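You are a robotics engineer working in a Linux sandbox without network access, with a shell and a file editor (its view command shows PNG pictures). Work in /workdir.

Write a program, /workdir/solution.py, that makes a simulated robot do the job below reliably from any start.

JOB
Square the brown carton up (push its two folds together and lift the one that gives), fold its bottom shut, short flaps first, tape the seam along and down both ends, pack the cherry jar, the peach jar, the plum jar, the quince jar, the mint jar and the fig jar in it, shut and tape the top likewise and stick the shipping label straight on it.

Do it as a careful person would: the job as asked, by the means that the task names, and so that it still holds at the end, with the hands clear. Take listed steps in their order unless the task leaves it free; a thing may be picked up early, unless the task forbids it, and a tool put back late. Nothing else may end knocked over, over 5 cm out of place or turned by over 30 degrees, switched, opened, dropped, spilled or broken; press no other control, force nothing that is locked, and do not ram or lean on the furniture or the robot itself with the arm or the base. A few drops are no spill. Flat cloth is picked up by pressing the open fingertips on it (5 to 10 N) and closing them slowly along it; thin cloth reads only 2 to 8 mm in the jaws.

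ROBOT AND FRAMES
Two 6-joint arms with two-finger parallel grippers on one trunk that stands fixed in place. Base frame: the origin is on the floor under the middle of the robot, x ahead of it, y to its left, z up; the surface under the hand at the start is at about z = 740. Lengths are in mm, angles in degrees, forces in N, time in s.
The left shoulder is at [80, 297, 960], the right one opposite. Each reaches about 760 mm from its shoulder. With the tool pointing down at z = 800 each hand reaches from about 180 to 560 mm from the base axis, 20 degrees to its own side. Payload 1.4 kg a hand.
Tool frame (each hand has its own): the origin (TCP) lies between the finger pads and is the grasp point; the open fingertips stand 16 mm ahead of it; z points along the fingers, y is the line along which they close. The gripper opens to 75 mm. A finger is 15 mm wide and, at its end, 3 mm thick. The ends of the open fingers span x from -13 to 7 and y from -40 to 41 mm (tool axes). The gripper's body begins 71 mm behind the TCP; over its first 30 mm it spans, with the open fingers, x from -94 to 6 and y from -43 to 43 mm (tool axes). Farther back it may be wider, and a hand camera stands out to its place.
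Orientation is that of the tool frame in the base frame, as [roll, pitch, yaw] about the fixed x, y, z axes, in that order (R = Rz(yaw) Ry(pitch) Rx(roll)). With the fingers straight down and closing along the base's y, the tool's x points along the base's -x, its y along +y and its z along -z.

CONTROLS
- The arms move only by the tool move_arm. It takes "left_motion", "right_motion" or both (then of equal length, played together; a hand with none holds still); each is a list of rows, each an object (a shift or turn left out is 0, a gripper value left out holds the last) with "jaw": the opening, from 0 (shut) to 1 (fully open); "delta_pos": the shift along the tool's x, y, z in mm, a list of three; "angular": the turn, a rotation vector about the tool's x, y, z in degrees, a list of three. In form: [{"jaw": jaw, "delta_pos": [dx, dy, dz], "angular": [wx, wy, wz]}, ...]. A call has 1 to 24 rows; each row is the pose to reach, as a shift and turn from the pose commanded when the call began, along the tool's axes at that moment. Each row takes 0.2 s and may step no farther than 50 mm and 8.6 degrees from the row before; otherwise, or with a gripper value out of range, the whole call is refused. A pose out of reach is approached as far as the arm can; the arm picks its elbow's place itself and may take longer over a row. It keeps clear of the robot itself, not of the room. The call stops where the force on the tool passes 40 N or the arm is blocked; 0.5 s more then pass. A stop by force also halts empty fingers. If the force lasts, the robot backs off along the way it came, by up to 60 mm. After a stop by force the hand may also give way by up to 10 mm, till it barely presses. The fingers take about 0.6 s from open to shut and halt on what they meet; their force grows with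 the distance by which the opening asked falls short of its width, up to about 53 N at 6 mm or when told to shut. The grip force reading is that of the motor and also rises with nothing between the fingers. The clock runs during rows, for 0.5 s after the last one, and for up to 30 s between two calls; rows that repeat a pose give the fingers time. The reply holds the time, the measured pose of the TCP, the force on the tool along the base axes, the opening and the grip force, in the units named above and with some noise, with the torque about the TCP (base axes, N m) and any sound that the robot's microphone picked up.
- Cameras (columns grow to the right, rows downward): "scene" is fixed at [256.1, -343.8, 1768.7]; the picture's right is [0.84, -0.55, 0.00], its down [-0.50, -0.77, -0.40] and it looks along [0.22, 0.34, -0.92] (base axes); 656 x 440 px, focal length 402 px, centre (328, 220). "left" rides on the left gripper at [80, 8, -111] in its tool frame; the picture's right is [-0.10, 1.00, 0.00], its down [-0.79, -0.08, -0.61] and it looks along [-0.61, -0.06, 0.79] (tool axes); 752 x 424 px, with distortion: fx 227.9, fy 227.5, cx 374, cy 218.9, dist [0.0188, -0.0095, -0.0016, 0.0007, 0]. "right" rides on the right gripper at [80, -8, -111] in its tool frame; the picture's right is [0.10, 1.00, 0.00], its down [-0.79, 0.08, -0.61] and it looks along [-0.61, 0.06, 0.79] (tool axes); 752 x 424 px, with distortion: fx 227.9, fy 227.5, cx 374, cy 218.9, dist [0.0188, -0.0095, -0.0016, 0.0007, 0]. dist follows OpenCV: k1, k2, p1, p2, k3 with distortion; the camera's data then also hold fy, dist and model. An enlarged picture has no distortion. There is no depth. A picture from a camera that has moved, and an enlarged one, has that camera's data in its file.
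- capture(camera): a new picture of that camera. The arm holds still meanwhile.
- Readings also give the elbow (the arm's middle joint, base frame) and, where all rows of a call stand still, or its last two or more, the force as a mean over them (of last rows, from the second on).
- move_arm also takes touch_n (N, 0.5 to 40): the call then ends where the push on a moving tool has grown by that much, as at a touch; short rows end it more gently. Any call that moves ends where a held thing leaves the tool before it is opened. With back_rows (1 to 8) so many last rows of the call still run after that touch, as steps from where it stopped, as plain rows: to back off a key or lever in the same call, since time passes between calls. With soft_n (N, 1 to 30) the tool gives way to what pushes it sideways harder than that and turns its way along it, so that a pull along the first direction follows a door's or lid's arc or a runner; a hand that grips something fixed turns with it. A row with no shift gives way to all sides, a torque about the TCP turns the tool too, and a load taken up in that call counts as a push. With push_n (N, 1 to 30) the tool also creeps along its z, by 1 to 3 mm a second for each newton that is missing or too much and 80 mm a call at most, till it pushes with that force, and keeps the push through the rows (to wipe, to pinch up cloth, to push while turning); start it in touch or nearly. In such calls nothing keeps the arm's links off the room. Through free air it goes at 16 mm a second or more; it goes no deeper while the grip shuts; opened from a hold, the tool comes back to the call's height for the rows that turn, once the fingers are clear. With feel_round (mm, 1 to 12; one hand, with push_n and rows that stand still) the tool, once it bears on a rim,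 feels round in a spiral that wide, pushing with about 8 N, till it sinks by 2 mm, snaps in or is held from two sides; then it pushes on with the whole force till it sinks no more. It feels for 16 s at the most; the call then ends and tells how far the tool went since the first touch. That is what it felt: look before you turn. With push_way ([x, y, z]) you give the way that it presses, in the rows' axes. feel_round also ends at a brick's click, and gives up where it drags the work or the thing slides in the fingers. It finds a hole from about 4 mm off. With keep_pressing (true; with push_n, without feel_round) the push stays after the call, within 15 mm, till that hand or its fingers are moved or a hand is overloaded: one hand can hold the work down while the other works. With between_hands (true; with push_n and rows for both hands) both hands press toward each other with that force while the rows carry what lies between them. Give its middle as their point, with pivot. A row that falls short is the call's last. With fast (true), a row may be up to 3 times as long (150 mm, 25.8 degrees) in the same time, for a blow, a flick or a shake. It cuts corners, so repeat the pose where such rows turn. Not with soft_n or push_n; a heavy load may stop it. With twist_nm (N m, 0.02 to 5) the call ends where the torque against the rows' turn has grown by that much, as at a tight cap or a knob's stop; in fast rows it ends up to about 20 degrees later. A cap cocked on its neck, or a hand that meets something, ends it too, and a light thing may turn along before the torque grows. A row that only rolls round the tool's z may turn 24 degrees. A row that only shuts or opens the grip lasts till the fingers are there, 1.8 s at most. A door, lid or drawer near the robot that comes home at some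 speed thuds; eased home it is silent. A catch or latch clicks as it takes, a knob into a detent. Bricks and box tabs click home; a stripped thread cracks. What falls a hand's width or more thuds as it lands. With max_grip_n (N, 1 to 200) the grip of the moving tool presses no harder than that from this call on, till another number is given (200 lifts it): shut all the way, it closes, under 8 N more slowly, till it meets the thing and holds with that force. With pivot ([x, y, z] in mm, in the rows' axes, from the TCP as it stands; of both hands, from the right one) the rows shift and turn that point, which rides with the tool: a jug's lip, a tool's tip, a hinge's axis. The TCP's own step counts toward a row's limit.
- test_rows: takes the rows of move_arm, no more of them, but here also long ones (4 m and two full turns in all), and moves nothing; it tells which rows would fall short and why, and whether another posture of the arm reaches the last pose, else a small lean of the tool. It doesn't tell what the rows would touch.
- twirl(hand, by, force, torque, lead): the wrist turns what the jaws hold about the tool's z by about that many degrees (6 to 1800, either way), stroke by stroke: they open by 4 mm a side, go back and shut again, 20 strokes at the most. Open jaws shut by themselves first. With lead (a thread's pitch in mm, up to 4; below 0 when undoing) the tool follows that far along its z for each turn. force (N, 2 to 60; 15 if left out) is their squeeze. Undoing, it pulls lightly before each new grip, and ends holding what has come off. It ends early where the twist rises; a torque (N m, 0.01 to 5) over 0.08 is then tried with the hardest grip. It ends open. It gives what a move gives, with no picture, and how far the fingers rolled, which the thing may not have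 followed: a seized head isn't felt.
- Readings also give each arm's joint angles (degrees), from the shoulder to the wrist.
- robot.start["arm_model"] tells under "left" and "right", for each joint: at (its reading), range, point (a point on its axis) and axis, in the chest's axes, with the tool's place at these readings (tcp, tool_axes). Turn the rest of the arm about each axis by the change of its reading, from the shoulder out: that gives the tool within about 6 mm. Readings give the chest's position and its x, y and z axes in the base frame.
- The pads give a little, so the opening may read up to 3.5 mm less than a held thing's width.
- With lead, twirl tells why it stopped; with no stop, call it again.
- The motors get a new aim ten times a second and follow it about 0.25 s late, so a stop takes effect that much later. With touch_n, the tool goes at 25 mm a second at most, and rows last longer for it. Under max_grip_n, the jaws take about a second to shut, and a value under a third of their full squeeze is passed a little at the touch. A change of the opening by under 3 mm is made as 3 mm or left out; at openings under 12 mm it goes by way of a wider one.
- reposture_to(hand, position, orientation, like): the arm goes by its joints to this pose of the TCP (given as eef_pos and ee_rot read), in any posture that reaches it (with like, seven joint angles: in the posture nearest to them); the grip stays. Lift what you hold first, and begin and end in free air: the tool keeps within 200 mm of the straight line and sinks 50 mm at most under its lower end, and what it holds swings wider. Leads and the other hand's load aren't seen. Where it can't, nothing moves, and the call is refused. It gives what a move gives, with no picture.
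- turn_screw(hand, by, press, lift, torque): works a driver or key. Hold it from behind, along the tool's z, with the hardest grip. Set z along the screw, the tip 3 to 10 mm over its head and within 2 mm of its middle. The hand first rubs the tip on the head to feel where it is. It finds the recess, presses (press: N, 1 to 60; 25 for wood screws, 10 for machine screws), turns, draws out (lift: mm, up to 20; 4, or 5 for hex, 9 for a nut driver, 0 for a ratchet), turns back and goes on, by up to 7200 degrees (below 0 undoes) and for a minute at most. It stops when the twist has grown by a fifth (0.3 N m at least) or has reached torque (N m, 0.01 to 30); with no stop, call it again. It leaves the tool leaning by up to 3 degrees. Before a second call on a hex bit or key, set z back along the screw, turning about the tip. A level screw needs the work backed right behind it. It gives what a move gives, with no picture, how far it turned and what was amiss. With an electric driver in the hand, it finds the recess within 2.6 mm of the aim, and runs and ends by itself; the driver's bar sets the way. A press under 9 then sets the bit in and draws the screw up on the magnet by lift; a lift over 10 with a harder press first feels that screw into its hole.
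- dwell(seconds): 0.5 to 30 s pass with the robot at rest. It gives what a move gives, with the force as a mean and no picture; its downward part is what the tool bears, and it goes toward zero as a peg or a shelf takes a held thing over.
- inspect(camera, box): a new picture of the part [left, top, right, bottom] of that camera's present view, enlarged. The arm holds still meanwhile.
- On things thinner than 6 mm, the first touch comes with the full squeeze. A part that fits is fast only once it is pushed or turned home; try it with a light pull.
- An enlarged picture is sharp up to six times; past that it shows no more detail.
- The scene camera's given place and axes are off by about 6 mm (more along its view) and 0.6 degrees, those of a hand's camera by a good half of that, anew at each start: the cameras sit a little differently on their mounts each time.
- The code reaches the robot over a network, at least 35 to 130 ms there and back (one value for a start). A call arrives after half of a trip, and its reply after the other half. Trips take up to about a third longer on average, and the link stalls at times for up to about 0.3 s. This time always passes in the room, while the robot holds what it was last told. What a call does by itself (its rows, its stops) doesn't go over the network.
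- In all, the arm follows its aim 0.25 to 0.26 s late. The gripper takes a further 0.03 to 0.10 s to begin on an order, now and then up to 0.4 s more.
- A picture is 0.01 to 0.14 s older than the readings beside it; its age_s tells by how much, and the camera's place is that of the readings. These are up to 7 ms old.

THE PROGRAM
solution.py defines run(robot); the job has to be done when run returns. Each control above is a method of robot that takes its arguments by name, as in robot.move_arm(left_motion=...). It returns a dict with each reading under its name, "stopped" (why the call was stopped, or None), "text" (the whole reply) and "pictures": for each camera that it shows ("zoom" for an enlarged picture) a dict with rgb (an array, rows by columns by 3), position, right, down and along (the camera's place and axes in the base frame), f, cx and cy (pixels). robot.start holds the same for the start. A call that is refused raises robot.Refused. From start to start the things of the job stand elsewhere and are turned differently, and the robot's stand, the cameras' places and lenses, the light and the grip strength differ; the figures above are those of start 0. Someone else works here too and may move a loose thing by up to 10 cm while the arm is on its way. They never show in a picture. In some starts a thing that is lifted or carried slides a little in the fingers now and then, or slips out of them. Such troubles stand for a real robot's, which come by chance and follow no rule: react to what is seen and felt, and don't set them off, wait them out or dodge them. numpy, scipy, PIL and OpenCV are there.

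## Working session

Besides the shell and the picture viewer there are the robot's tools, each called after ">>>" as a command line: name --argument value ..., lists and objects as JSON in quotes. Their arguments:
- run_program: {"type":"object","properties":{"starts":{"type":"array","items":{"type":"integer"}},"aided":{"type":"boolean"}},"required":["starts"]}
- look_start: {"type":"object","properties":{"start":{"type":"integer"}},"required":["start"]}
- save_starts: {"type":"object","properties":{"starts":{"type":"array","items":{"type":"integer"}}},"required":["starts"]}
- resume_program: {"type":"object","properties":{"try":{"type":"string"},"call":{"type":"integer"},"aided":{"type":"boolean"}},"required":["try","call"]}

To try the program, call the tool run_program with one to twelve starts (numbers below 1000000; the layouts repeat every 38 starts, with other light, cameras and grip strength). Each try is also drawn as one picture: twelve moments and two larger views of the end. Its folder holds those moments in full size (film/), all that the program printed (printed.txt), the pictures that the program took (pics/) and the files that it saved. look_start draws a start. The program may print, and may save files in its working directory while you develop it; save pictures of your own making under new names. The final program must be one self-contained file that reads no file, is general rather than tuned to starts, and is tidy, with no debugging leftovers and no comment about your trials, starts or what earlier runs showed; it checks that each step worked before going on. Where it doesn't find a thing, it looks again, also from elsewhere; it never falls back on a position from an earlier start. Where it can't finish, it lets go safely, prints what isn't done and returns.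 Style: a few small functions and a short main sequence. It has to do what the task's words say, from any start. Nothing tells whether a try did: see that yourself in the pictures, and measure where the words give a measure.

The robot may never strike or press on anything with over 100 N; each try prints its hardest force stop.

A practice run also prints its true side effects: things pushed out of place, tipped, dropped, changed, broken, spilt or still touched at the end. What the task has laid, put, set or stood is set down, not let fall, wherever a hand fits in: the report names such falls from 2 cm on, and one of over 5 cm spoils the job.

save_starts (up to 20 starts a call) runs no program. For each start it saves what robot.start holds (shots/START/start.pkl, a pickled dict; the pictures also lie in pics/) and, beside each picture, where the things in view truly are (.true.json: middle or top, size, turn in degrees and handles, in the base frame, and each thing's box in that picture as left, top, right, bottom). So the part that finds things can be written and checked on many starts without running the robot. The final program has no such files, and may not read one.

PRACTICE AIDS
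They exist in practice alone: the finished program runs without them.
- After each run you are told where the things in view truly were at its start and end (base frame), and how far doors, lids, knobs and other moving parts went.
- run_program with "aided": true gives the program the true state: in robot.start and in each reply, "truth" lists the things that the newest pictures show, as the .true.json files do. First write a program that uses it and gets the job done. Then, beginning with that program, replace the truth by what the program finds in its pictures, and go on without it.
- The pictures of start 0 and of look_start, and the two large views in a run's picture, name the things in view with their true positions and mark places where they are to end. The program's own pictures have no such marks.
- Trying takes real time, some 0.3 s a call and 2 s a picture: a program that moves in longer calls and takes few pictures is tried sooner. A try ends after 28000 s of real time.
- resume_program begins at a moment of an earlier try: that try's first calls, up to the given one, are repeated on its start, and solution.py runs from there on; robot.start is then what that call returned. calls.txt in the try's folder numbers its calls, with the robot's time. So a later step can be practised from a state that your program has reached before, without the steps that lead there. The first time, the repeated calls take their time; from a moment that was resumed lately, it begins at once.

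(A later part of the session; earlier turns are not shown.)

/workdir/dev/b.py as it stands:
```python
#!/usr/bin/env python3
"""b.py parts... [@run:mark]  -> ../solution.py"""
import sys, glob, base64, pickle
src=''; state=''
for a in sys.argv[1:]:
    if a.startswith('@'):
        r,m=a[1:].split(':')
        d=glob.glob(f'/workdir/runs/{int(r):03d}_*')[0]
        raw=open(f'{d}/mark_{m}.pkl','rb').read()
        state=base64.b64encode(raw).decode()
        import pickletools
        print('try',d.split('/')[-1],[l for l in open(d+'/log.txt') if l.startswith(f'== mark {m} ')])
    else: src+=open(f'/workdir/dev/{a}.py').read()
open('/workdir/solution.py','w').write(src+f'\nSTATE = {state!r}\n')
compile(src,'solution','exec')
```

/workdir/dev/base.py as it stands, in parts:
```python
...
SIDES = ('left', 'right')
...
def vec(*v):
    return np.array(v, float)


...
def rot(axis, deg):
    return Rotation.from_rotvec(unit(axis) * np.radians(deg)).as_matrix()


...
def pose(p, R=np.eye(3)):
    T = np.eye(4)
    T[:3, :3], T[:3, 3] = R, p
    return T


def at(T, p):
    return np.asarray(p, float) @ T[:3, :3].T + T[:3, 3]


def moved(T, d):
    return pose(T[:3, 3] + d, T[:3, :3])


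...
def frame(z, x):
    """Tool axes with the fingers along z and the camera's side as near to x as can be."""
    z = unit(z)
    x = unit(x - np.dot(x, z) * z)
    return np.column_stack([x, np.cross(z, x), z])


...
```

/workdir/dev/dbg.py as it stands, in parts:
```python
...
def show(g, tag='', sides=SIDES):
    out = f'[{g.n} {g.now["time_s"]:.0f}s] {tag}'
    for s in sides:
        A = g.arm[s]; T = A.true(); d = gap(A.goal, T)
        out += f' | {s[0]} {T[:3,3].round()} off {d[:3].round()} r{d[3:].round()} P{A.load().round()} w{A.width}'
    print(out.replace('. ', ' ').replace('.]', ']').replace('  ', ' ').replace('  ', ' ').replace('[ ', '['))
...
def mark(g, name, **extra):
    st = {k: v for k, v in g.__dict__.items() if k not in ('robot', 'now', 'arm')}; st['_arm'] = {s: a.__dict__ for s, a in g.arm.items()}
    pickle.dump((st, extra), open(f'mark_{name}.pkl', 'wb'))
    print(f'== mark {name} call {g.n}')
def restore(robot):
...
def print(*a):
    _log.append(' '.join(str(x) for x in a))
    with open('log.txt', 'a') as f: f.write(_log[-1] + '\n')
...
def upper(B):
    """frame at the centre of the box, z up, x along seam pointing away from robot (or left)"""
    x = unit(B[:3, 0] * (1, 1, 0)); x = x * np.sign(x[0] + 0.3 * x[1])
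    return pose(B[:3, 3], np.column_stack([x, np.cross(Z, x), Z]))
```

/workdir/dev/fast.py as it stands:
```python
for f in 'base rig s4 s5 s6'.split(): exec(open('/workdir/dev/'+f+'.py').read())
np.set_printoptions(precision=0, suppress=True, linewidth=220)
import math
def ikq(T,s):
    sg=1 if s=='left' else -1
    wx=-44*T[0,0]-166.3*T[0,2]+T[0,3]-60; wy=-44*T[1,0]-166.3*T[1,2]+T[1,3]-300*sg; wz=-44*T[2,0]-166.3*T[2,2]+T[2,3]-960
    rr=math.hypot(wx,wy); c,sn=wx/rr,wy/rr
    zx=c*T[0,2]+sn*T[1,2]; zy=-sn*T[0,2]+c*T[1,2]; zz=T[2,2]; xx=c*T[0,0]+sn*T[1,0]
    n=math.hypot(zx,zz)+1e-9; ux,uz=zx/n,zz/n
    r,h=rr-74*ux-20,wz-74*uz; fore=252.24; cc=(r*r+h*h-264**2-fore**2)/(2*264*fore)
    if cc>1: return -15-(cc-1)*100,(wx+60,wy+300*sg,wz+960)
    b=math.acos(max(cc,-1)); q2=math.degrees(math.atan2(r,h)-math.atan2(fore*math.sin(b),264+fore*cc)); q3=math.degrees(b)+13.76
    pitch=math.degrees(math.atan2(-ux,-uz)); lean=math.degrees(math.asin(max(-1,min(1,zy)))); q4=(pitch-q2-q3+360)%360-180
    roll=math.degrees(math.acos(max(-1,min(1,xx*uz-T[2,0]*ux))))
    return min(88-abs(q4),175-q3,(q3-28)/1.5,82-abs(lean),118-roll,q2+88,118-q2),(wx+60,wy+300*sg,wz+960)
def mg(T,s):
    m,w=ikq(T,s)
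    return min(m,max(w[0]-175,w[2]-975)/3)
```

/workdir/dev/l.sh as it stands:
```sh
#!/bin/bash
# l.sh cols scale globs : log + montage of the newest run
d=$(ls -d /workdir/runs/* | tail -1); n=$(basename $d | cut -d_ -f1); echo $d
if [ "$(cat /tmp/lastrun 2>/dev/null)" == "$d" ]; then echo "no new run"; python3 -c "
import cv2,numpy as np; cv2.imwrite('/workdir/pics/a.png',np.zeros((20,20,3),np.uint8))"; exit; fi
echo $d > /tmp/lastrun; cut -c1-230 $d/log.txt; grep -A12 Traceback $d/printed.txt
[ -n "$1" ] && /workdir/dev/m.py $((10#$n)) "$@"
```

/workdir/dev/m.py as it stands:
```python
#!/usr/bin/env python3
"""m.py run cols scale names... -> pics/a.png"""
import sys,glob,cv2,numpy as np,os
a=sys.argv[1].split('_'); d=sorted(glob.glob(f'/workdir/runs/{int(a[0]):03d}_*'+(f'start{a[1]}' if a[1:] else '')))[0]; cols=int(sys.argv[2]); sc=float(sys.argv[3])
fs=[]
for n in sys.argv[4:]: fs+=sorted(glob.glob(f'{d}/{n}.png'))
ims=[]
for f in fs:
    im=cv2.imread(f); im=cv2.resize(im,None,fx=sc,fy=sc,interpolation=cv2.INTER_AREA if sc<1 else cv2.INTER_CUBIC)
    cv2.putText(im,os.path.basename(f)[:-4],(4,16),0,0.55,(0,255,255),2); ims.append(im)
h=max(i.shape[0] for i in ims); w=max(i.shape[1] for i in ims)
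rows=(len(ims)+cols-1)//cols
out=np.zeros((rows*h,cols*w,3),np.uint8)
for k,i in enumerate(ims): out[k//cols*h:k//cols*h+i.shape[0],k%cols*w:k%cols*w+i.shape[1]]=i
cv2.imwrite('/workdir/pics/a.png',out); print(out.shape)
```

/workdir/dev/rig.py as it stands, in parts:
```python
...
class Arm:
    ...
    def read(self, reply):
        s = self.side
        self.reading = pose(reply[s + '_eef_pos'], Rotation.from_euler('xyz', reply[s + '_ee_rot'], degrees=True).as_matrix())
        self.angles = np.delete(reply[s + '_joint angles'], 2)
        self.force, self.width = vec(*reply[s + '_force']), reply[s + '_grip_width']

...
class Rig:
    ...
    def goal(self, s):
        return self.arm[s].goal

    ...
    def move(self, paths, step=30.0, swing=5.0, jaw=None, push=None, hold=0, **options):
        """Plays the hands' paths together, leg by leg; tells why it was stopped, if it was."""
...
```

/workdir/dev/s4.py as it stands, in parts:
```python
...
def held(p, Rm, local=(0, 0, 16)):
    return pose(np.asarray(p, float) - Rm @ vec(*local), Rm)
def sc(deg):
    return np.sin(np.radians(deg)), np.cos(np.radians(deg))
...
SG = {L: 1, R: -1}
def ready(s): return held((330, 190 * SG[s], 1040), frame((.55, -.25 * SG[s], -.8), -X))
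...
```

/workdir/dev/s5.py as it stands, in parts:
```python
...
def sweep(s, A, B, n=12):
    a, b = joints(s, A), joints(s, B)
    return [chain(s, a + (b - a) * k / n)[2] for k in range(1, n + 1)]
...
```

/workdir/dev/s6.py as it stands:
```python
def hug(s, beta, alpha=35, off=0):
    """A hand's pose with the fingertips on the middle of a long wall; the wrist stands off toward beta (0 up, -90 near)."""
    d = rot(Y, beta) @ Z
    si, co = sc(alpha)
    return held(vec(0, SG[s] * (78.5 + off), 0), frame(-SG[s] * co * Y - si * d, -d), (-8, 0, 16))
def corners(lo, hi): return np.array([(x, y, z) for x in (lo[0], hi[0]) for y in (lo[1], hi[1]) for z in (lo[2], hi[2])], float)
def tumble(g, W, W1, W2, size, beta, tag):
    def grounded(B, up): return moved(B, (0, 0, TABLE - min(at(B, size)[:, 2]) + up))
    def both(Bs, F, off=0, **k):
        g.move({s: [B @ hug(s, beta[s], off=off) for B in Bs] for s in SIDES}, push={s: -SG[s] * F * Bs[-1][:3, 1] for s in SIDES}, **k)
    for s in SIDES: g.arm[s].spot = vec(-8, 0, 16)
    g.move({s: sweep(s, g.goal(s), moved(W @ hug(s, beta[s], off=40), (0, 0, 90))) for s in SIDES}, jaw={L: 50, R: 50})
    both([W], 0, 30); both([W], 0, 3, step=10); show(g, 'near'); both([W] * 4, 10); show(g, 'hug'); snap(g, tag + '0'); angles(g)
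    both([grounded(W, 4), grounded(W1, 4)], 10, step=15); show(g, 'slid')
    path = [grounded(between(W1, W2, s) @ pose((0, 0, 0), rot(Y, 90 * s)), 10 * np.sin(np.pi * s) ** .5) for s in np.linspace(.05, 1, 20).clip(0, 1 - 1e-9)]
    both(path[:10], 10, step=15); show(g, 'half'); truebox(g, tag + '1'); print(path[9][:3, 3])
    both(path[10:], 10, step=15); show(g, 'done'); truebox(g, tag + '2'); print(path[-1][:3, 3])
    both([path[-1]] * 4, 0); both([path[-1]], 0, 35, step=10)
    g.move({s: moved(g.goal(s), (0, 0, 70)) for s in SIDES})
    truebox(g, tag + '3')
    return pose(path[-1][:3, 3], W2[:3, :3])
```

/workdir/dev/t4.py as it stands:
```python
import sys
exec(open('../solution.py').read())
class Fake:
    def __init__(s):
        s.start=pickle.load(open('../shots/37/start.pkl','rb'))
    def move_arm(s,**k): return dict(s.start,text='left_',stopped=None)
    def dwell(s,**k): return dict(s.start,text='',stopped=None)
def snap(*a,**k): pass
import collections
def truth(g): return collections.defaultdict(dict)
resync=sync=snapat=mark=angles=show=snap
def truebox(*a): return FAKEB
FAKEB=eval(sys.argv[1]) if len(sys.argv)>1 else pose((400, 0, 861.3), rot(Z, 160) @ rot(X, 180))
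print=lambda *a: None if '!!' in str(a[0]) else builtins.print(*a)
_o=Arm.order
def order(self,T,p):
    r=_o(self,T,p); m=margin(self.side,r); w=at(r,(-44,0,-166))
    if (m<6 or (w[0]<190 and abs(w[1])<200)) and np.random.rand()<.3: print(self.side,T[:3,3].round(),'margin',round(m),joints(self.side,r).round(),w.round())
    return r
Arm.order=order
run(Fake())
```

```bash
cd /workdir/dev; ./l.sh 4 0.6 p0 p1 p2 p3 q0 q1 q2 q3
```

```text
/workdir/runs/041_start37
[198 421s] down | r [348 -302 761] off [1 -5 1] r[-1 -0 1] P[0 0 -0] w21.8
       bbf:90 btf:1 bw:90 fbf:90 lbf:90 lw:90 rbf:90 rtf:-0 rw:90 [('bro', [461.0, 42.0, 861.0], 161.0, 90)]
       box [435.4 -30.3 861.2] x [ 94. -33.  -0.] z [  -0.   -0. -100.]
None
== mark parked call 203
[207 444s] near | l [465 66 862] off [-1 2 -0] r[0 0 0] P[4 -5 -2] w49.6 | r [403 -120 867] off [2 3 5] r[1 -1 -0] P[0 -0 -1] w49.8
[208 446s] hug | l [464 60 861] off [-1 -1 -1] r[0 0 0] P[-2 -8 -0] w49.6 | r [404 -120 862] off [3 1 -1] r[0 0 -1] P[-4 3 3] w49.8
       bbf:90 btf:1 bw:90 fbf:90 ftf:-0 lbf:90 rbf:90 rw:90 [('bro', [462.0, 43.0, 861.0], 161.0, 90)]
[210 447s] slid | l [462 60 864] off [-4 -1 -2] r[0 1 -0] P[-3 -6 -0] w49.6 | r [403 -120 866] off [1 1 -1] r[0 0 -1] P[-1 5 1] w49.8
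[211 449s] half | l [429 51 926] off [-3 -13 7] r[-3 -0 -2] P[-3 1 0] w49.6 | r [393 -110 930] off [6 13 11] r[4 -3 2] P[-4 -5 4] w49.8
       bbf:90 btf:1 bw:90 fbf:90 ftf:0 lbf:90 rbf:90 rw:90 [('bro', [441.0, 37.0, 861.0], 167.0, 90)]
       box [422.5 -37.7 861.2] x [ 97. -24.   0.] z [   0.    0. -100.]
[410.2 -30.1 916. ]
[213 452s] done | l [413 35 916] off [14 -30 60] r[-19 2 5] P[-13 -13 -25] w48.7 | r [402 -98 918] off [28 28 63] r[20 -3 -7] P[-12 11 -24] w48.7
       bbf:90 btf:-10 bw:90 fbf:90 ftf:11 rbf:90 rtf:-0 rw:90 [('bro', [443.0, 51.0, 860.0], 167.0, 90)]
       box [424.8 -23.6 860.3] x [ 97. -23.   0.] z [   0.   -0. -100.]
[385.  -30.  853.5]
   >> ['stopped in row 4 (right hand): the arm was blocked (hand on something outside); the commanded pose is now the measured one']
   !! margin left [ 15.6  43.1  65.1  89.2   9.6 -78.8]
   !! margin right [  4.3  36.9  91.3  74.6   1.4 -77.1]
       bbf:90 btf:-1 bw:90 fbf:90 ftf:1 ltf:0 rbf:90 rtf:-0 rw:90 [('bro', [441.0, 44.0, 861.0], 167.0, 90)]
       box [422.9 -30.5 861.4] x [ 97. -23.   0.] z [   0.   -0. -100.]
== mark quarter call 218
[221 466s] near | l [398 74 847] off [2 5 -8] r[2 -0 -0] P[4 -6 -1] w49.6 | r [371 -131 845] off [2 -3 -10] r[-2 -1 1] P[-3 -3 1] w49.8
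[222 467s] hug | l [397 66 850] off [1 0 -5] r[1 -1 -1] P[-1 -7 2] w49.6 | r [372 -122 851] off [3 3 -4] r[-1 -2 2] P[-3 3 1] w49.8
       bbf:90 btf:-1 bw:90 fbf:90 ftf:1 rbf:90 rtf:-0 rw:90 [('bro', [433.0, 43.0, 861.0], 171.0, 90)]
[224 469s] slid | l [482 86 853] off [-5 -0 -6] r[2 -1 -3] P[1 -10 1] w49.6 | r [470 -106 852] off [1 0 -7] r[-2 -2 2] P[-8 0 5] w49.8
[225 472s] half | l [436 91 864] off [-2 -0 -5] r[1 1 -1] P[-3 -4 6] w49.6 | r [426 -99 857] off [-4 2 -11] r[-1 0 2] P[-5 -4 14] w49.8
       bbf:90 btf:-1 bw:90 fbf:90 ftf:1 rbf:90 rtf:-0 rw:90 [('bro', [433.0, 73.0, 861.0], 178.0, 90)]
       box [430.5  -4.  861.3] x [100.  -3.  -0.] z [  -0.    0. -100.]
[435.   -5.  865.6]
[227 476s] done | l [395 97 793] off [4 0 1] r[-1 -1 -0] P[-3 -11 -2] w49.6 | r [396 -94 787] off [4 2 -5] r[1 -2 1] P[-0 5 4] w49.8
       bbf:90 btf:2 bw:90 fbf:90 ftf:1 rtf:-0 rw:90 [('bro', [430.0, 79.0, 861.0], -180.0, 90)]
       box [429.9   2.  861.3] x [100.  -0.  -0.] z [  -0.   -0. -100.]
[390.  -0. 790.]
       bbf:90 btf:2 bw:90 fbf:90 ftf:1 rbf:90 rtf:-0 rw:90 [('bro', [430.0, 79.0, 861.0], -180.0, 90)]
       box [429.8   2.  861.3] x [100.   0.  -0.] z [  -0.   -0. -100.]
== mark upright call 233
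(528, 1576, 3)
```

View /workdir/pics/a.png

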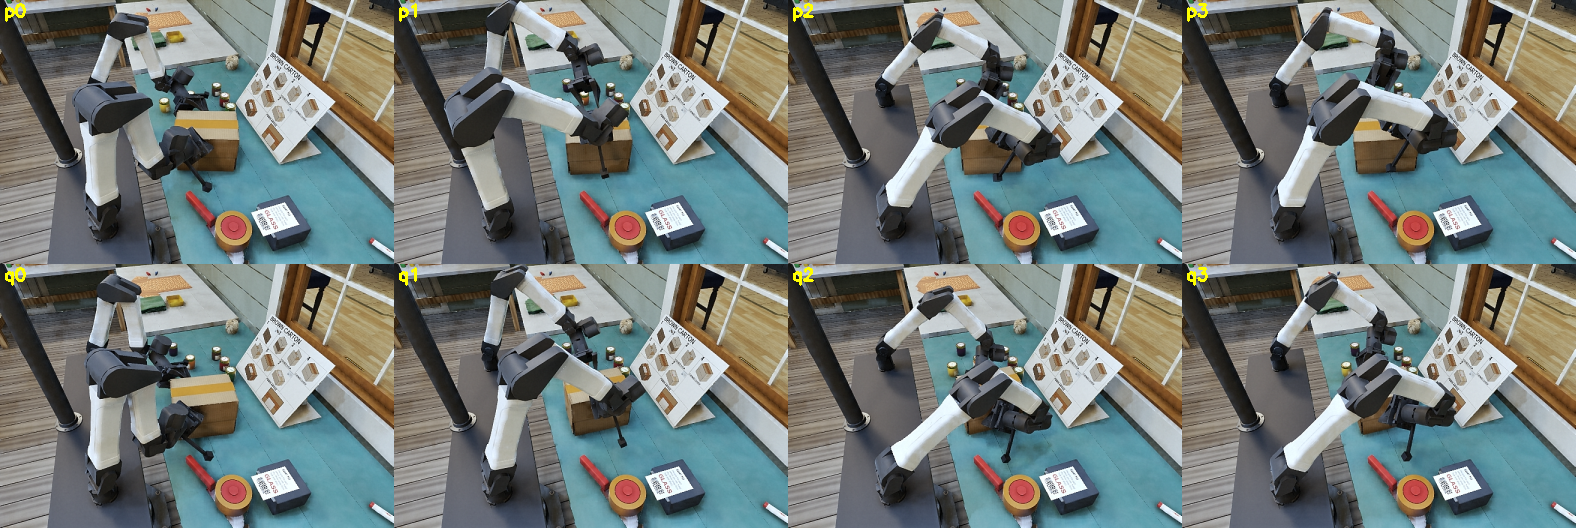

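```bash
cd /workdir/dev; cat e6.py; cut -c1-200 ../runs/026*/log.txt
```

```text
def run(robot):
    g, _ = restore(robot)
    def where(tag):
        snap(g, 't'); t = truth(g); b = t['back wall']['centre']; show(g, tag, [R]); print('     back wall', b, g.arm[R].lag())
    where('start')
    y = -40
    for name, Rm, local, jaw, F in (('closed5', rot(Y, -12) @ DOWN, (0, 0, 16), 0, 5), ('closed15', rot(Y, -12) @ DOWN, (0, 0, 16), 0, 15), ('edge10', rot(Y, -45) @ DOWN, (7, 0, 16), 0, 10), ('pad10', rot(X, 30) @ DOWN, (0, -22, 16), 40, 10)):
        c = vec(*truth(g)['back wall']['centre']) + (0, 60, 2)
        g.go(R, held(c + (0, 0, 60), Rm, local), jaw=jaw); g.go(R, held(c, Rm, local), step=15); g.go(R, push=(0, 0, -F)); where(name)
        g.shift(R, (0, -30, 0), step=5); where('dragged')
        g.shift(R, (0, 30, 0), step=5); where('back')
        g.shift(R, (0, 0, 40), push=(0, 0, 0))
[1 0s] start | r [278 -14 960] off [0 0 0] r[0 0 0] P[0 -0 -0] w75.0
     back wall [440.0, -40.0, 751.0] [-0.   0.1 -0.1  0.   0.1  0.1]
[5 4s] closed5 | r [439 21 767] off [3 1 -1] r[0 -1 1] P[1 -0 -5] w0.0
     back wall [440.0, -40.0, 751.0] [-0.1  0.7  0.1  0.2  0.6 -0.4]
[7 6s] dragged | r [441 2 768] off [4 12 -1] r[3 -1 0] P[-0 -2 -1] w0.0
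     back wall [440.0, -56.0, 751.0] [-0.1 -0.1  0.6  1.3  1.1 -1.4]
[9 8s] back | r [437 4 767] off [0 -16 -1] r[-4 -0 -0] P[-1 3 -6] w0.0
     back wall [438.0, -51.0, 751.0] [ 0.3  0.4  0.4 -0.6 -1.4  1.3]
[14 12s] closed15 | r [440 6 765] off [6 -3 -4] r[-0 -1 0] P[-0 0 -12] w0.0
     back wall [437.0, -51.0, 751.0] [ 0.2  1.6  0.3  1.3  0.4 -0.4]
[16 14s] dragged | r [438 4 766] off [4 25 -3] r[6 -0 -0] P[-1 -7 -5] w0.0
     back wall [437.0, -51.0, 751.0] [-0.4  0.7  0.6  4.6  3.5 -2.6]
[18 16s] back | r [437 7 765] off [3 -2 -4] r[-1 -1 -0] P[-2 -1 -11] w0.0
     back wall [437.0, -51.0, 751.0] [0.2 1.4 0.5 2.8 0.1 0.8]
[23 22s] edge10 | r [428 6 767] off [1 -1 -3] r[-1 -2 -0] P[-2 -1 -7] w0.0
     back wall [434.0, -53.0, 751.0] [-0.1  0.8 -0.2  4.7 -2.1 -0.5]
[25 24s] dragged | r [427 -11 768] off [-1 12 -2] r[3 0 1] P[-4 -4 -2] w0.0
     back wall [433.0, -57.0, 751.0] [-0.3  0.3  0.3  5.4 -0.3 -1.7]
[27 25s] back | r [425 -7 766] off [-3 -14 -3] r[-4 -1 -1] P[1 2 -12] w0.0
     back wall [433.0, -57.0, 751.0] [-0.   1.1 -0.   3.1 -3.6  1.3]
[32 32s] pad10 | r [430 19 775] off [0 4 -2] r[1 -1 1] P[0 -2 -6] w39.5
     back wall [430.0, -56.0, 751.0] [-0.3  0.6  0.9  0.8  2.5 -1.6]
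[34 33s] dragged | r [430 -7 776] off [-0 8 -2] r[2 -0 1] P[1 -6 -2] w39.5
     back wall [428.0, -78.0, 751.0] [-0.4  0.1  0.3  1.8  3.9 -2.4]
[36 35s] back | r [425 -3 772] off [-5 -18 -6] r[-4 1 -0] P[-1 7 -14] w39.8
     back wall [428.0, -78.0, 751.0] [ 0.6  1.5 -0.1 -0.6  1.3  0.7]
```

```bash
cd /workdir/dev; cat > t8.py <<'E'
exec(open('fast.py').read())
from scipy.optimize import differential_evolution as de
def ry(a):
    s,c=math.sin(math.radians(a)),math.cos(math.radians(a)); return np.array([[c,0,s,0],[0,1,0,0],[-s,0,c,0],[0,0,0,1.]])
def rz(a,p):
    s,c=math.sin(math.radians(a)),math.cos(math.radians(a)); return np.array([[c,-s,0,p[0]],[s,c,0,p[1]],[0,0,1,p[2]],[0,0,0,1.]])
def H(s,al,be,flip):
    d=ry(be)[:3,2]; si,co=sc(al)
    return held(vec(0,SG[s]*78.5,0),frame(-SG[s]*co*Y-si*d,-ry(be)[:3,0]*flip),(-2,0,16))
def score(x,x0,y0,az0,z0,z1,flip,sense):
    al,bl,ar,br,x1,y1,az1=x
    h={L:H(L,al,bl,flip),R:H(R,ar,br,flip)}; m=99
    for s in np.linspace(0,1,6):
        B=rz(az0+(az1-az0)*s,(x0+(x1-x0)*s,y0+(y1-y0)*s,z0+(z1-z0)*s+55*math.sin(math.pi*s)))@ry(90*s*sense)
        for k in SIDES:
            T=B@h[k]; m=min(m,mg(T,k),(min(at(T,[(105,0,-125),(-94,43,-80),(-94,-43,-80)])[:,2])-750)/1)
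    return -m
for flip,amax in ((1,35),(1,52),(-1,52)):
  for sense in (1,-1):
    for st in ((436,-30,-19,861,853),(480,0,0,853,790),(400,0,0,853,790)):
        r=de(score,[(5,amax),(-180,180),(5,amax),(-180,180),(380,480),(-80,80),(-30,30)],args=st+(flip,sense),maxiter=40,popsize=10,seed=1,polish=False)
        print(flip,sense,st,round(-r.fun),r.x)
E
time python3 t8.py
```

```text
1 1 (436, -30, -19, 861, 853) 21 [ 35. -74.  35. -50. 403. -68. -11.]
1 1 (480, 0, 0, 853, 790) 25 [ 34. -70.  34. -70. 386. -30.   8.]
1 1 (400, 0, 0, 853, 790) 19 [ 35. -65.  35. -65. 425.  21.   3.]
1 -1 (436, -30, -19, 861, 853) 1 [ 35.   4.  19.  56. 470.  34.  -8.]
1 -1 (480, 0, 0, 853, 790) 0 [ 12.  54.  12.  54. 478. -58. -18.]
1 -1 (400, 0, 0, 853, 790) 11 [ 25.  47.  25.  48. 471. -15. -16.]
1 1 (436, -30, -19, 861, 853) 24 [ 37. -77.  45. -46. 383.  31.  -9.]
1 1 (480, 0, 0, 853, 790) 33 [ 46. -65.  47. -65. 384.   1.   0.]
1 1 (400, 0, 0, 853, 790) 23 [ 45. -58.  46. -58. 383.  18.   1.]
1 -1 (436, -30, -19, 861, 853) 2 [ 48.   3.  26.  32. 460. -17. -18.]
1 -1 (480, 0, 0, 853, 790) 0 [ 12.  54.  12.  54. 444. -28. -11.]
1 -1 (400, 0, 0, 853, 790) 11 [ 25.  47.  27.  46. 390.  26.  10.]
-1 1 (436, -30, -19, 861, 853) -6 [  8. -79.  20.  -5. 382.  70. -11.]
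-1 1 (480, 0, 0, 853, 790) -35 [  6. -39.   6. -39. 437.  27.   3.]
-1 1 (400, 0, 0, 853, 790) -33 [  5. -41.   6. -40. 410.  14.   2.]
-1 -1 (436, -30, -19, 861, 853) -11 [  7.   1.   6.  83. 404.  46.  -6.]
-1 -1 (480, 0, 0, 853, 790) -25 [ 13.  98.  12.  89. 473.  25. -23.]
-1 -1 (400, 0, 0, 853, 790) -12 [  6.  90.   6.  79. 390. -13.  -3.]
real	0m31.230s
user	0m31.285s
sys	0m0.068s
```

```bash
cd /workdir/dev; cat > e11.py <<'E'
def hugv(s, beta, ax, ay, off=0):
    d = rot(Y, beta) @ Z
    si, co = sc(ax)
    Rm = frame(-SG[s] * co * Y - si * d, -rot(Y, beta) @ X) @ rot(Y, -ay)
    return held(vec(0, SG[s] * (78.5 + off), 0), Rm, (5, 0, 16))
def run(robot):
    g, ex = restore(robot); W = ex['W']
    for s in SIDES: g.arm[s].spot = vec(5, 0, 16)
    for k, (ax, ay, F) in enumerate(((40, 10, 14), (40, 0, 14), (25, 20, 14), (20, 0, 14))):
        def both(Bs, F, off=0, **o):
            g.move({s: [B @ hugv(s, -30, ax, ay, off) for B in Bs] for s in SIDES}, push={s: -SG[s] * F * Bs[-1][:3, 1] for s in SIDES}, **o)
        print(ax, ay, 'camera side', (W[:3, :3].T @ (W @ hugv(L, -30, ax, ay))[:3, :3])[:, 0])
        if k == 0: g.move({s: sweep(s, g.goal(s), moved(W @ hugv(s, -30, ax, ay, 40), (0, 0, 90))) for s in SIDES}, jaw={L: 0, R: 0})
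        both([W], 0, 25); both([W], 0, 3, step=10); both([W] * 4, F); show(g, 'hug')
        both([moved(W, (0, 0, 25))], F, step=8); show(g, 'up'); truebox(g, f'p{k}')
        both([W], F, step=8); both([W] * 3, 0); both([W], 0, 25)
        W = upper(truebox(g))
E
./b.py base rig calv dbg s4 s5 s6 e11 @41:parked; python3 t4.py "pose((436,-30,861.3),rot(Z,161)@rot(X,180))"
```

```text
try 041_start37 ['== mark parked call 203\n']
40 10 camera side [-0.8 -0.1 -0.6]
40 0 camera side [-0.9 -0.  -0.5]
25 20 camera side [-0.7 -0.3 -0.6]
right [ 396. -134.  867.] margin 1 [  9.  29. 163. -87.  58.  48.] [ 283. -266.  921.]
right [ 401. -120.  867.] margin 0 [ 12.  29. 162. -88.  61.  48.] [ 289. -252.  922.]
right [ 402. -117.  867.] margin 0 [ 13.  29. 161. -88.  61.  49.] [ 290. -249.  923.]
right [ 402. -117.  873.] margin 0 [ 13.  26. 161. -88.  59.  50.] [ 292. -246.  935.]
right [ 402. -117.  880.] margin 0 [ 13.  23. 161. -88.  59.  50.] [ 292. -246.  945.]
right [ 402. -117.  886.] margin 0 [ 13.  21. 161. -88.  59.  50.] [ 292. -246.  952.]
right [ 402. -117.  867.] margin 0 [ 13.  29. 161. -88.  59.  50.] [ 291. -246.  924.]
right [ 402. -117.  867.] margin 0 [ 12.  29. 161. -88.  62.  49.] [ 290. -250.  923.]
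20 0 camera side [-0.9 -0.  -0.5]
```

>>> resume_program --try "041_start37" --call 203 --aided true

```text
start 37: the program ran to its end; ended at 474 s after 37 calls; force stops 0; side effects: none; picture: runs/042_start37/film.png
truly, at the start (base frame, mm): brown carton middle [440.0, 110.0, 742.0], turned -90.0 degrees; cherry jar middle [634.0, 268.0, 770.0], turned 34.0 degrees; brown carton inside top [400.0, 110.0, 818.0], turned -90.0 degrees; peach jar middle [479.0, 336.0, 770.0], turned -90.0 degrees; plum jar middle [425.0, 478.0, 770.0], turned -170.0 degrees; quince jar middle [345.0, 316.0, 770.0], turned 68.0 degrees; mint jar middle [628.0, 180.0, 770.0], turned 109.0 degrees; fig jar middle [629.0, 368.0, 770.0], turned 34.0 degrees; shipping label middle [525.0, -390.0, 815.0], turned -90.0 degrees; brown carton back bottom flap middle [356.0, -40.0, 751.0], turned to 0.0 degrees (shut 90.0, open 0.0); brown carton right bottom flap middle [360.0, -75.0, 744.0], turned to -0.0 degrees (shut 90.0, open 0.0); brown carton left bottom flap middle [360.0, 145.0, 748.0], turned to 0.0 degrees (shut 90.0, open 0.0); brown carton front bottom flap middle [356.0, 110.0, 742.0], turned to 0.0 degrees (shut 90.0, open 0.0); brown carton back wall middle [440.0, -40.0, 751.0], turned to 178.0 degrees (shut 90.0, open 0.0); brown carton right wall middle [440.0, -75.0, 744.0], turned to 2.0 degrees (shut 90.0, open 0.0); brown carton left wall middle [440.0, 145.0, 748.0], turned to 2.0 degrees (shut 90.0, open 0.0)
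truly, at the end (base frame, mm): brown carton middle [467.0, 40.0, 861.0], turned 161.0 degrees; cherry jar middle [634.0, 268.0, 770.0], turned 34.0 degrees; brown carton inside top [441.0, -33.0, 901.0], turned 161.0 degrees; peach jar middle [479.0, 336.0, 770.0], turned -90.0 degrees; plum jar middle [425.0, 478.0, 770.0], turned -170.0 degrees; quince jar middle [345.0, 316.0, 770.0], turned 68.0 degrees; mint jar middle [628.0, 180.0, 770.0], turned 109.0 degrees; fig jar middle [629.0, 368.0, 770.0], turned 34.0 degrees; shipping label middle [525.0, -390.0, 815.0], turned -90.0 degrees; brown carton back wall middle [415.0, -105.0, 861.0], turned to 90.3 degrees (shut 90.0, open 0.0); brown carton front bottom flap middle [454.0, 4.0, 907.0], turned to 90.2 degrees (shut 90.0, open 0.0); brown carton back bottom flap middle [428.0, -69.0, 907.0], turned to 90.0 degrees (shut 90.0, open 0.0); brown carton front top flap middle [467.0, 40.0, 778.0], turned to -0.1 degrees (shut 90.0, open 0.0); brown carton back top flap middle [415.0, -105.0, 778.0], turned to 0.9 degrees (shut 90.0, open 0.0); brown carton right bottom flap middle [372.0, -8.0, 903.0], turned to 89.9 degrees (shut 90.0, open 0.0); brown carton left bottom flap middle [510.0, -57.0, 903.0], turned to 89.9 degrees (shut 90.0, open 0.0)
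truly, parts that move: brown carton back bottom flap turns from 90 (shut) to 0 (open) degrees: 0 at the start, 0 to 90.2 on the way, 90 at the end; brown carton right bottom flap turns from 90 (shut) to 0 (open) degrees: -0 at the start, -0 to 90 on the way, 89.9 at the end; brown carton left bottom flap turns from 90 (shut) to 0 (open) degrees: 0 at the start, 0 to 90 on the way, 89.9 at the end; brown carton front bottom flap turns from 90 (shut) to 0 (open) degrees: 0 at the start, 0 to 90.3 on the way, 90.2 at the end; brown carton back wall turns from 90 (shut) to 0 (open) degrees: 178 at the start, 90.3 to 178 on the way, 90.3 at the end; brown carton right wall turns from 90 (shut) to 0 (open) degrees: 2 at the start, 2 to 89.7 on the way, 89.7 at the end; brown carton left wall turns from 90 (shut) to 0 (open) degrees: 2 at the start, 2 to 2 on the way, 2 at the end; brown carton right top flap turns from 90 (shut) to 0 (open) degrees: -0 at the start, -0 to -0 on the way, -0 at the end
```

```bash
cd /workdir/dev; ./l.sh
```

```text
/workdir/runs/042_start37
40 10 camera side [-0.8 -0.1 -0.6]
[207 440s] hug | l [463 56 870] off [1 -1 -1] r[0 -0 0] P[-4 -11 1] w0.0 | r [407 -116 873] off [5 -0 1] r[-0 -0 -1] P[-1 6 6] w0.0
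[208 442s] up | l [458 56 893] off [-4 -1 -4] r[1 1 1] P[-4 -7 3] w0.0 | r [405 -117 896] off [3 -2 -1] r[-0 0 -2] P[-2 6 4] w0.0
       bbf:90 btf:1 bw:90 fbf:90 ftf:-0 lbf:90 rbf:90 [('bro', [456.0, 44.0, 884.0], 163.0, 89)]
       box [433.  -29.4 884.9] x [ 95. -30.  -3.] z [  -4.    0. -100.]
       bbf:90 btf:1 bw:90 fbf:90 ftf:-0 lbf:90 rbf:90 [('bro', [462.0, 41.0, 861.0], 161.0, 90)]
       box [436.5 -31.4 861.3] x [ 94. -33.   0.] z [   0.   -0. -100.]
40 0 camera side [-0.9 -0.  -0.5]
[216 449s] hug | l [468 52 872] off [3 -3 -1] r[0 -0 1] P[-4 -9 2] w0.0 | r [410 -118 871] off [5 -1 -1] r[-1 -0 -1] P[3 10 3] w0.0
[217 451s] up | l [464 52 895] off [-2 -2 -3] r[1 1 1] P[-5 -7 3] w0.0 | r [407 -119 895] off [2 -2 -3] r[-1 1 -2] P[0 7 4] w0.0
       bbf:90 btf:1 bw:90 fbf:90 ftf:-0 lbf:90 rbf:90 [('bro', [457.0, 42.0, 885.0], 163.0, 90)]
       box [433.8 -31.  884.9] x [ 95. -30.  -3.] z [  -3.    1. -100.]
       bbf:90 btf:1 bw:90 fbf:90 ftf:-0 lbf:90 rbf:90 [('bro', [463.0, 41.0, 861.0], 161.0, 90)]
       box [437.5 -31.4 861.3] x [ 94. -33.   0.] z [   0.   -0. -100.]
25 20 camera side [-0.7 -0.3 -0.6]
   !! margin right [  6.4  28.4 164.6 -95.3  56.5  47.4]
   !! margin right [  8.4  28.6 163.4 -93.4  58.1  47.8]
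   !! margin right [ 12.9  28.8 160.9 -92.9  58.8  50.1]
[225 459s] hug | l [464 54 867] off [-0 -4 -0] r[-0 0 0] P[-4 -7 1] w0.0 | r [397 -119 849] off [-5 -1 -18] r[-1 6 -1] P[4 11 -2] w0.0
   !! margin right [ 12.9  25.7 161.2 -90.6  58.8  50.1]
[226 460s] up | l [463 56 889] off [-1 -3 -3] r[0 1 1] P[-5 -7 -0] w0.0 | r [406 -121 885] off [4 -2 -7] r[-0 2 -2] P[-4 4 4] w0.0
       bbf:90 btf:1 bw:90 fbf:90 ftf:-0 lbf:90 rbf:90 [('bro', [462.0, 41.0, 884.0], 165.0, 85)]
       box [441.9 -32.5 891.3] x [ 96. -26.  -2.] z [  -4.   -8. -100.]
   !! margin right [ 12.9  28.8 160.9 -95.4  58.8  50.1]
   !! margin right [ 12.7  28.9 161.1 -94.9  59.8  49.6]
   !! margin right [  6.4  27.8 164.6 -95.3  54.2  44.6]
       bbf:90 btf:1 bw:90 fbf:90 ftf:-0 lbf:90 rbf:90 [('bro', [464.0, 39.0, 861.0], 160.0, 90)]
       box [438.  -33.  861.2] x [ 94. -34.   0.] z [   0.   -0. -100.]
20 0 camera side [-0.9 -0.  -0.5]
[234 469s] hug | l [473 52 863] off [2 -2 -5] r[1 -0 0] P[-4 -9 1] w0.0 | r [411 -121 868] off [3 0 -1] r[-0 -0 -1] P[4 9 2] w0.0
[235 470s] up | l [468 53 890] off [-3 -1 -4] r[1 1 0] P[-3 -9 2] w0.0 | r [411 -122 892] off [3 -1 -2] r[-1 0 -2] P[2 9 0] w0.0
       bbf:90 btf:1 bw:90 fbf:90 ftf:-0 lbf:90 rbf:90 [('bro', [466.0, 39.0, 861.0], 161.0, 90)]
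       box [440.5 -33.4 861.3] x [ 94. -33.   0.] z [   0.   -0. -100.]
       bbf:90 btf:1 bw:90 fbf:90 ftf:-0 lbf:90 rbf:90 [('bro', [467.0, 40.0, 861.0], 161.0, 90)]
       box [441.  -32.5 861.2] x [ 94. -34.   0.] z [   0.   -0. -100.]
```

```bash
cd /workdir/dev; python3 - <<'E'
s=open('s6.py').read()
a=s.index('def hug'); b=s.index('def corners')
s=s[:a]+'''def hug(s, beta, off=0, ax=44, ay=7):
    """A hand's pose with the fingertips on the middle of a long wall; the wrist stands off toward beta (0 up, -90 near)."""
    si, co = sc(ax)
    Rm = rot(Y, beta) @ frame(-SG[s] * co * Y - si * Z, -X) @ rot(Y, -ay)
    return held(vec(0, SG[s] * (78.5 + 2 + off), 0), Rm, (5, 0, 16))
'''+s[b:]
s=s.replace('vec(-8, 0, 16)','vec(5, 0, 16)').replace('jaw={L: 50, R: 50}','jaw={L: 0, R: 0}').replace(', 10);',', 15);').replace('], 10, step=15','], 15, step=15')
open('s6.py','w').write(s)
E
cat > e10.py <<'E'
def run(robot):
    g, ex = restore(robot); W = ex['W']
    W = tumble(g, W, W, pose((395, -10, 0), rot(Z, -8)), corners((-113.5, -78, -121.3), (113.5, 78, 50)), {L: -62, R: -40}, 'p')
    mark(g, 'quarter', W=W)
    W = tumble(g, W, pose((460, -10, 0), rot(Z, -5)), pose((400, 0, 0)), corners((-121.3, -78, -113.5), (50, 78, 113.5)), {L: -55, R: -48}, 'q')
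    g.move({s: sweep(s, g.goal(s), ready(s)) for s in SIDES})
    mark(g, 'upright', W=W)
E
cat s6.py | tail -15; ./b.py base rig calv dbg s4 s5 s6 e10 @41:parked; python3 t4.py "pose((436,-30,861.3),rot(Z,161)@rot(X,180))"
```

```text
def tumble(g, W, W1, W2, size, beta, tag):
    def grounded(B, up): return moved(B, (0, 0, TABLE - min(at(B, size)[:, 2]) + up))
    def both(Bs, F, off=0, **k):
        g.move({s: [B @ hug(s, beta[s], off=off) for B in Bs] for s in SIDES}, push={s: -SG[s] * F * Bs[-1][:3, 1] for s in SIDES}, **k)
    for s in SIDES: g.arm[s].spot = vec(5, 0, 16)
    g.move({s: sweep(s, g.goal(s), moved(W @ hug(s, beta[s], off=40), (0, 0, 90))) for s in SIDES}, jaw={L: 0, R: 0})
    both([W], 0, 30); both([W], 0, 3, step=10); show(g, 'near'); both([W] * 4, 15); show(g, 'hug'); snap(g, tag + '0'); angles(g)
    both([grounded(W, 4), grounded(W1, 4)], 15, step=15); show(g, 'slid')
    path = [grounded(between(W1, W2, s) @ pose((0, 0, 0), rot(Y, 90 * s)), 10 * np.sin(np.pi * s) ** .5) for s in np.linspace(.05, 1, 20).clip(0, 1 - 1e-9)]
    both(path[:10], 15, step=15); show(g, 'half'); truebox(g, tag + '1'); print(path[9][:3, 3])
    both(path[10:], 15, step=15); show(g, 'done'); truebox(g, tag + '2'); print(path[-1][:3, 3])
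    both([path[-1]] * 4, 0); both([path[-1]], 0, 35, step=10)
    g.move({s: moved(g.goal(s), (0, 0, 70)) for s in SIDES})
    truebox(g, tag + '3')
    return pose(path[-1][:3, 3], W2[:3, :3])
try 041_start37 ['== mark parked call 203\n']
[415.2 -20.1 916. ]
[395.  -10.  853.5]
left [421. 115. 909.] margin 5 [ 9. 52. 62. 83. 46. 11.] [ 508.  226. 1008.]
[430.   -5.  865.6]
[400.  -0. 790.]
```

>>> resume_program --try "041_start37" --call 203 --aided true

```text
start 37: the program ran to its end; ended at 481 s after 29 calls; force stops 0; side effects: none; picture: runs/043_start37/film.png
truly, at the start (base frame, mm): brown carton middle [440.0, 110.0, 742.0], turned -90.0 degrees; cherry jar middle [634.0, 268.0, 770.0], turned 34.0 degrees; brown carton inside top [400.0, 110.0, 818.0], turned -90.0 degrees; peach jar middle [479.0, 336.0, 770.0], turned -90.0 degrees; plum jar middle [425.0, 478.0, 770.0], turned -170.0 degrees; quince jar middle [345.0, 316.0, 770.0], turned 68.0 degrees; mint jar middle [628.0, 180.0, 770.0], turned 109.0 degrees; fig jar middle [629.0, 368.0, 770.0], turned 34.0 degrees; shipping label middle [525.0, -390.0, 815.0], turned -90.0 degrees; brown carton back bottom flap middle [356.0, -40.0, 751.0], turned to 0.0 degrees (shut 90.0, open 0.0); brown carton right bottom flap middle [360.0, -75.0, 744.0], turned to -0.0 degrees (shut 90.0, open 0.0); brown carton left bottom flap middle [360.0, 145.0, 748.0], turned to 0.0 degrees (shut 90.0, open 0.0); brown carton front bottom flap middle [356.0, 110.0, 742.0], turned to 0.0 degrees (shut 90.0, open 0.0); brown carton back wall middle [440.0, -40.0, 751.0], turned to 178.0 degrees (shut 90.0, open 0.0); brown carton right wall middle [440.0, -75.0, 744.0], turned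 to 2.0 degrees (shut 90.0, open 0.0); brown carton left wall middle [440.0, 145.0, 748.0], turned to 2.0 degrees (shut 90.0, open 0.0)
truly, at the end (base frame, mm): brown carton middle [397.0, 77.0, 787.0], turned 1.0 degrees; cherry jar middle [634.0, 268.0, 770.0], turned 34.0 degrees; peach jar middle [479.0, 336.0, 770.0], turned -90.0 degrees; plum jar middle [425.0, 478.0, 770.0], turned -170.0 degrees; quince jar middle [345.0, 316.0, 770.0], turned 68.0 degrees; mint jar middle [628.0, 180.0, 770.0], turned 109.0 degrees; fig jar middle [629.0, 368.0, 770.0], turned 34.0 degrees; shipping label middle [525.0, -390.0, 815.0], turned -90.0 degrees; brown carton front top flap middle [397.0, 77.0, 871.0], turned to 0.4 degrees (shut 90.0, open 0.0); brown carton back top flap middle [400.0, -76.0, 871.0], turned to 0.2 degrees (shut 90.0, open 0.0); brown carton left top flap middle [287.0, -2.0, 867.0], turned to 1.3 degrees (shut 90.0, open 0.0); brown carton back wall middle [400.0, -77.0, 787.0], turned to 90.3 degrees (shut 90.0, open 0.0); brown carton right top flap middle [510.0, 2.0, 867.0], turned to 0.0 degrees (shut 90.0, open 0.0); brown carton left wall middle [286.0, -2.0, 787.0], turned to 89.7 degrees (shut 90.0, open 0.0); red tape gun middle [384.0, -338.0, 769.0], turned -69.0 degrees; brown carton front bottom flap middle [397.0, 39.0, 742.0], turned to 90.2 degrees (shut 90.0, open 0.0)
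truly, parts that move: brown carton back bottom flap turns from 90 (shut) to 0 (open) degrees: 0 at the start, 0 to 90.2 on the way, 90 at the end; brown carton right bottom flap turns from 90 (shut) to 0 (open) degrees: -0 at the start, -0 to 90 on the way, 89.9 at the end; brown carton left bottom flap turns from 90 (shut) to 0 (open) degrees: 0 at the start, 0 to 90 on the way, 90 at the end; brown carton front bottom flap turns from 90 (shut) to 0 (open) degrees: 0 at the start, 0 to 90.3 on the way, 90.2 at the end; brown carton back wall turns from 90 (shut) to 0 (open) degrees: 178 at the start, 90.3 to 178 on the way, 90.3 at the end; brown carton right wall turns from 90 (shut) to 0 (open) degrees: 2 at the start, 2 to 89.7 on the way, 89.7 at the end; brown carton left wall turns from 90 (shut) to 0 (open) degrees: 2 at the start, 2 to 89.7 on the way, 89.7 at the end; brown carton back top flap turns from 90 (shut) to 0 (open) degrees: 1 at the start, 0.2 to 1 on the way, 0.2 at the end
```

```bash
cd /workdir/dev; ./l.sh 4 0.6 p0 p1 p2 p3 q0 q1 q2 q3
```

```text
/workdir/runs/043_start37
[206 441s] near | l [457 60 868] off [-2 -2 -1] r[-0 1 0] P[0 1 1] w0.0 | r [400 -119 869] off [1 -0 -3] r[0 0 -0] P[0 -0 1] w0.0
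[207 442s] hug | l [457 57 870] off [-1 -2 1] r[-1 -0 0] P[-4 -12 0] w0.0 | r [405 -114 874] off [5 1 3] r[0 -1 -1] P[-2 7 5] w0.0
       bbf:90 btf:1 bw:90 fbf:90 ftf:-0 lbf:90 rbf:90 [('bro', [462.0, 44.0, 861.0], 162.0, 90)]
[209 444s] slid | l [454 58 871] off [-4 -2 -3] r[-0 1 0] P[-5 -9 1] w0.0 | r [404 -115 878] off [4 1 2] r[0 -0 -1] P[-5 4 6] w0.0
[210 446s] half | l [436 65 928] off [-1 -5 0] r[-1 0 -0] P[-4 -7 2] w0.0 | r [403 -112 926] off [5 -1 -1] r[-1 -0 -1] P[-1 10 4] w0.0
       bbf:90 btf:1 bw:90 fbf:90 ftf:-0 rbf:90 rw:90 [('bro', [430.0, 55.0, 916.0], 168.0, 89)]
       box [414.4 -20.4 917.2] x [ 70. -16. -69.] z [-68.  13. -72.]
[415.2 -20.1 916. ]
[212 449s] done | l [414 77 866] off [-1 -4 4] r[-1 2 1] P[-0 -10 3] w0.0 | r [396 -102 856] off [4 0 -3] r[-0 -2 -0] P[0 9 5] w0.0
       bbf:90 btf:0 bw:90 fbf:90 ftf:0 rbf:90 rtf:-0 rw:90 [('bro', [410.0, 65.0, 863.0], -166.0, 91)]
       box [401.7 -11.1 861.7] x [   7.    2. -100.] z [-99.  11.  -7.]
[395.  -10.  853.5]
   !! margin left [ 9.4 50.7 58.8 87.7 46.3 11. ]
       bbf:90 btf:0 bw:90 fbf:90 ftf:0 rbf:90 rtf:0 rw:90 [('bro', [407.0, 66.0, 854.0], -95.0, 90)]
       box [400.  -10.5 853.5] x [   0.    1. -100.] z [-100.    9.   -0.]
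== mark quarter call 217
[220 462s] near | l [398 83 861] off [-3 -2 -2] r[-0 0 0] P[1 -1 0] w0.0 | r [376 -102 864] off [0 2 0] r[0 0 -0] P[1 1 0] w0.0
[221 463s] hug | l [400 79 864] off [-0 -4 1] r[-1 0 0] P[-5 -6 4] w0.0 | r [379 -99 865] off [3 2 2] r[1 -0 -1] P[-1 9 3] w0.0
       bbf:90 btf:0 bw:90 fbf:90 ftf:0 rbf:90 rtf:0 rw:90 [('bro', [408.0, 67.0, 855.0], -94.0, 91)]
[223 465s] slid | l [457 79 863] off [-3 -4 -3] r[-0 2 -0] P[-5 -4 4] w0.0 | r [444 -100 868] off [-1 2 1] r[0 -0 1] P[-1 11 -0] w0.0
[224 468s] half | l [430 84 877] off [-5 -3 -0] r[-1 2 0] P[-2 -7 5] w0.0 | r [430 -96 879] off [2 1 2] r[0 0 -1] P[-3 9 4] w0.0
       bbf:90 btf:0 bw:90 fbf:90 ftf:0 rbf:90 rtf:0 rw:90 [('bro', [430.0, 72.0, 865.0], 0.0, 91)]
       box [430.4  -4.6 864.2] x [-68.   0. -73.] z [-73.  -1.  68.]
[430.   -5.  865.6]
[226 471s] done | l [410 89 799] off [1 -4 1] r[-0 1 0] P[1 -8 4] w0.0 | r [413 -91 796] off [4 2 -0] r[1 -2 -0] P[-1 10 3] w0.0
       bbf:90 btf:0 bw:90 fbf:90 ftf:0 rbf:90 rtf:0 rw:90 [('bro', [399.0, 77.0, 790.0], 1.0, 91)]
       box [400.5   0.  788.7] x [-100.   -2.   -0.] z [  0.  -2. 100.]
[400.  -0. 790.]
       bbf:90 btf:0 bw:90 fbf:90 ftf:0 ltf:1 rtf:0 rw:90 [('bro', [397.0, 77.0, 787.0], 1.0, 90)]
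       box [398.4  -0.  787.2] x [-100.   -2.   -0.] z [ -0.   0. 100.]
== mark upright call 232
(528, 1576, 3)
```

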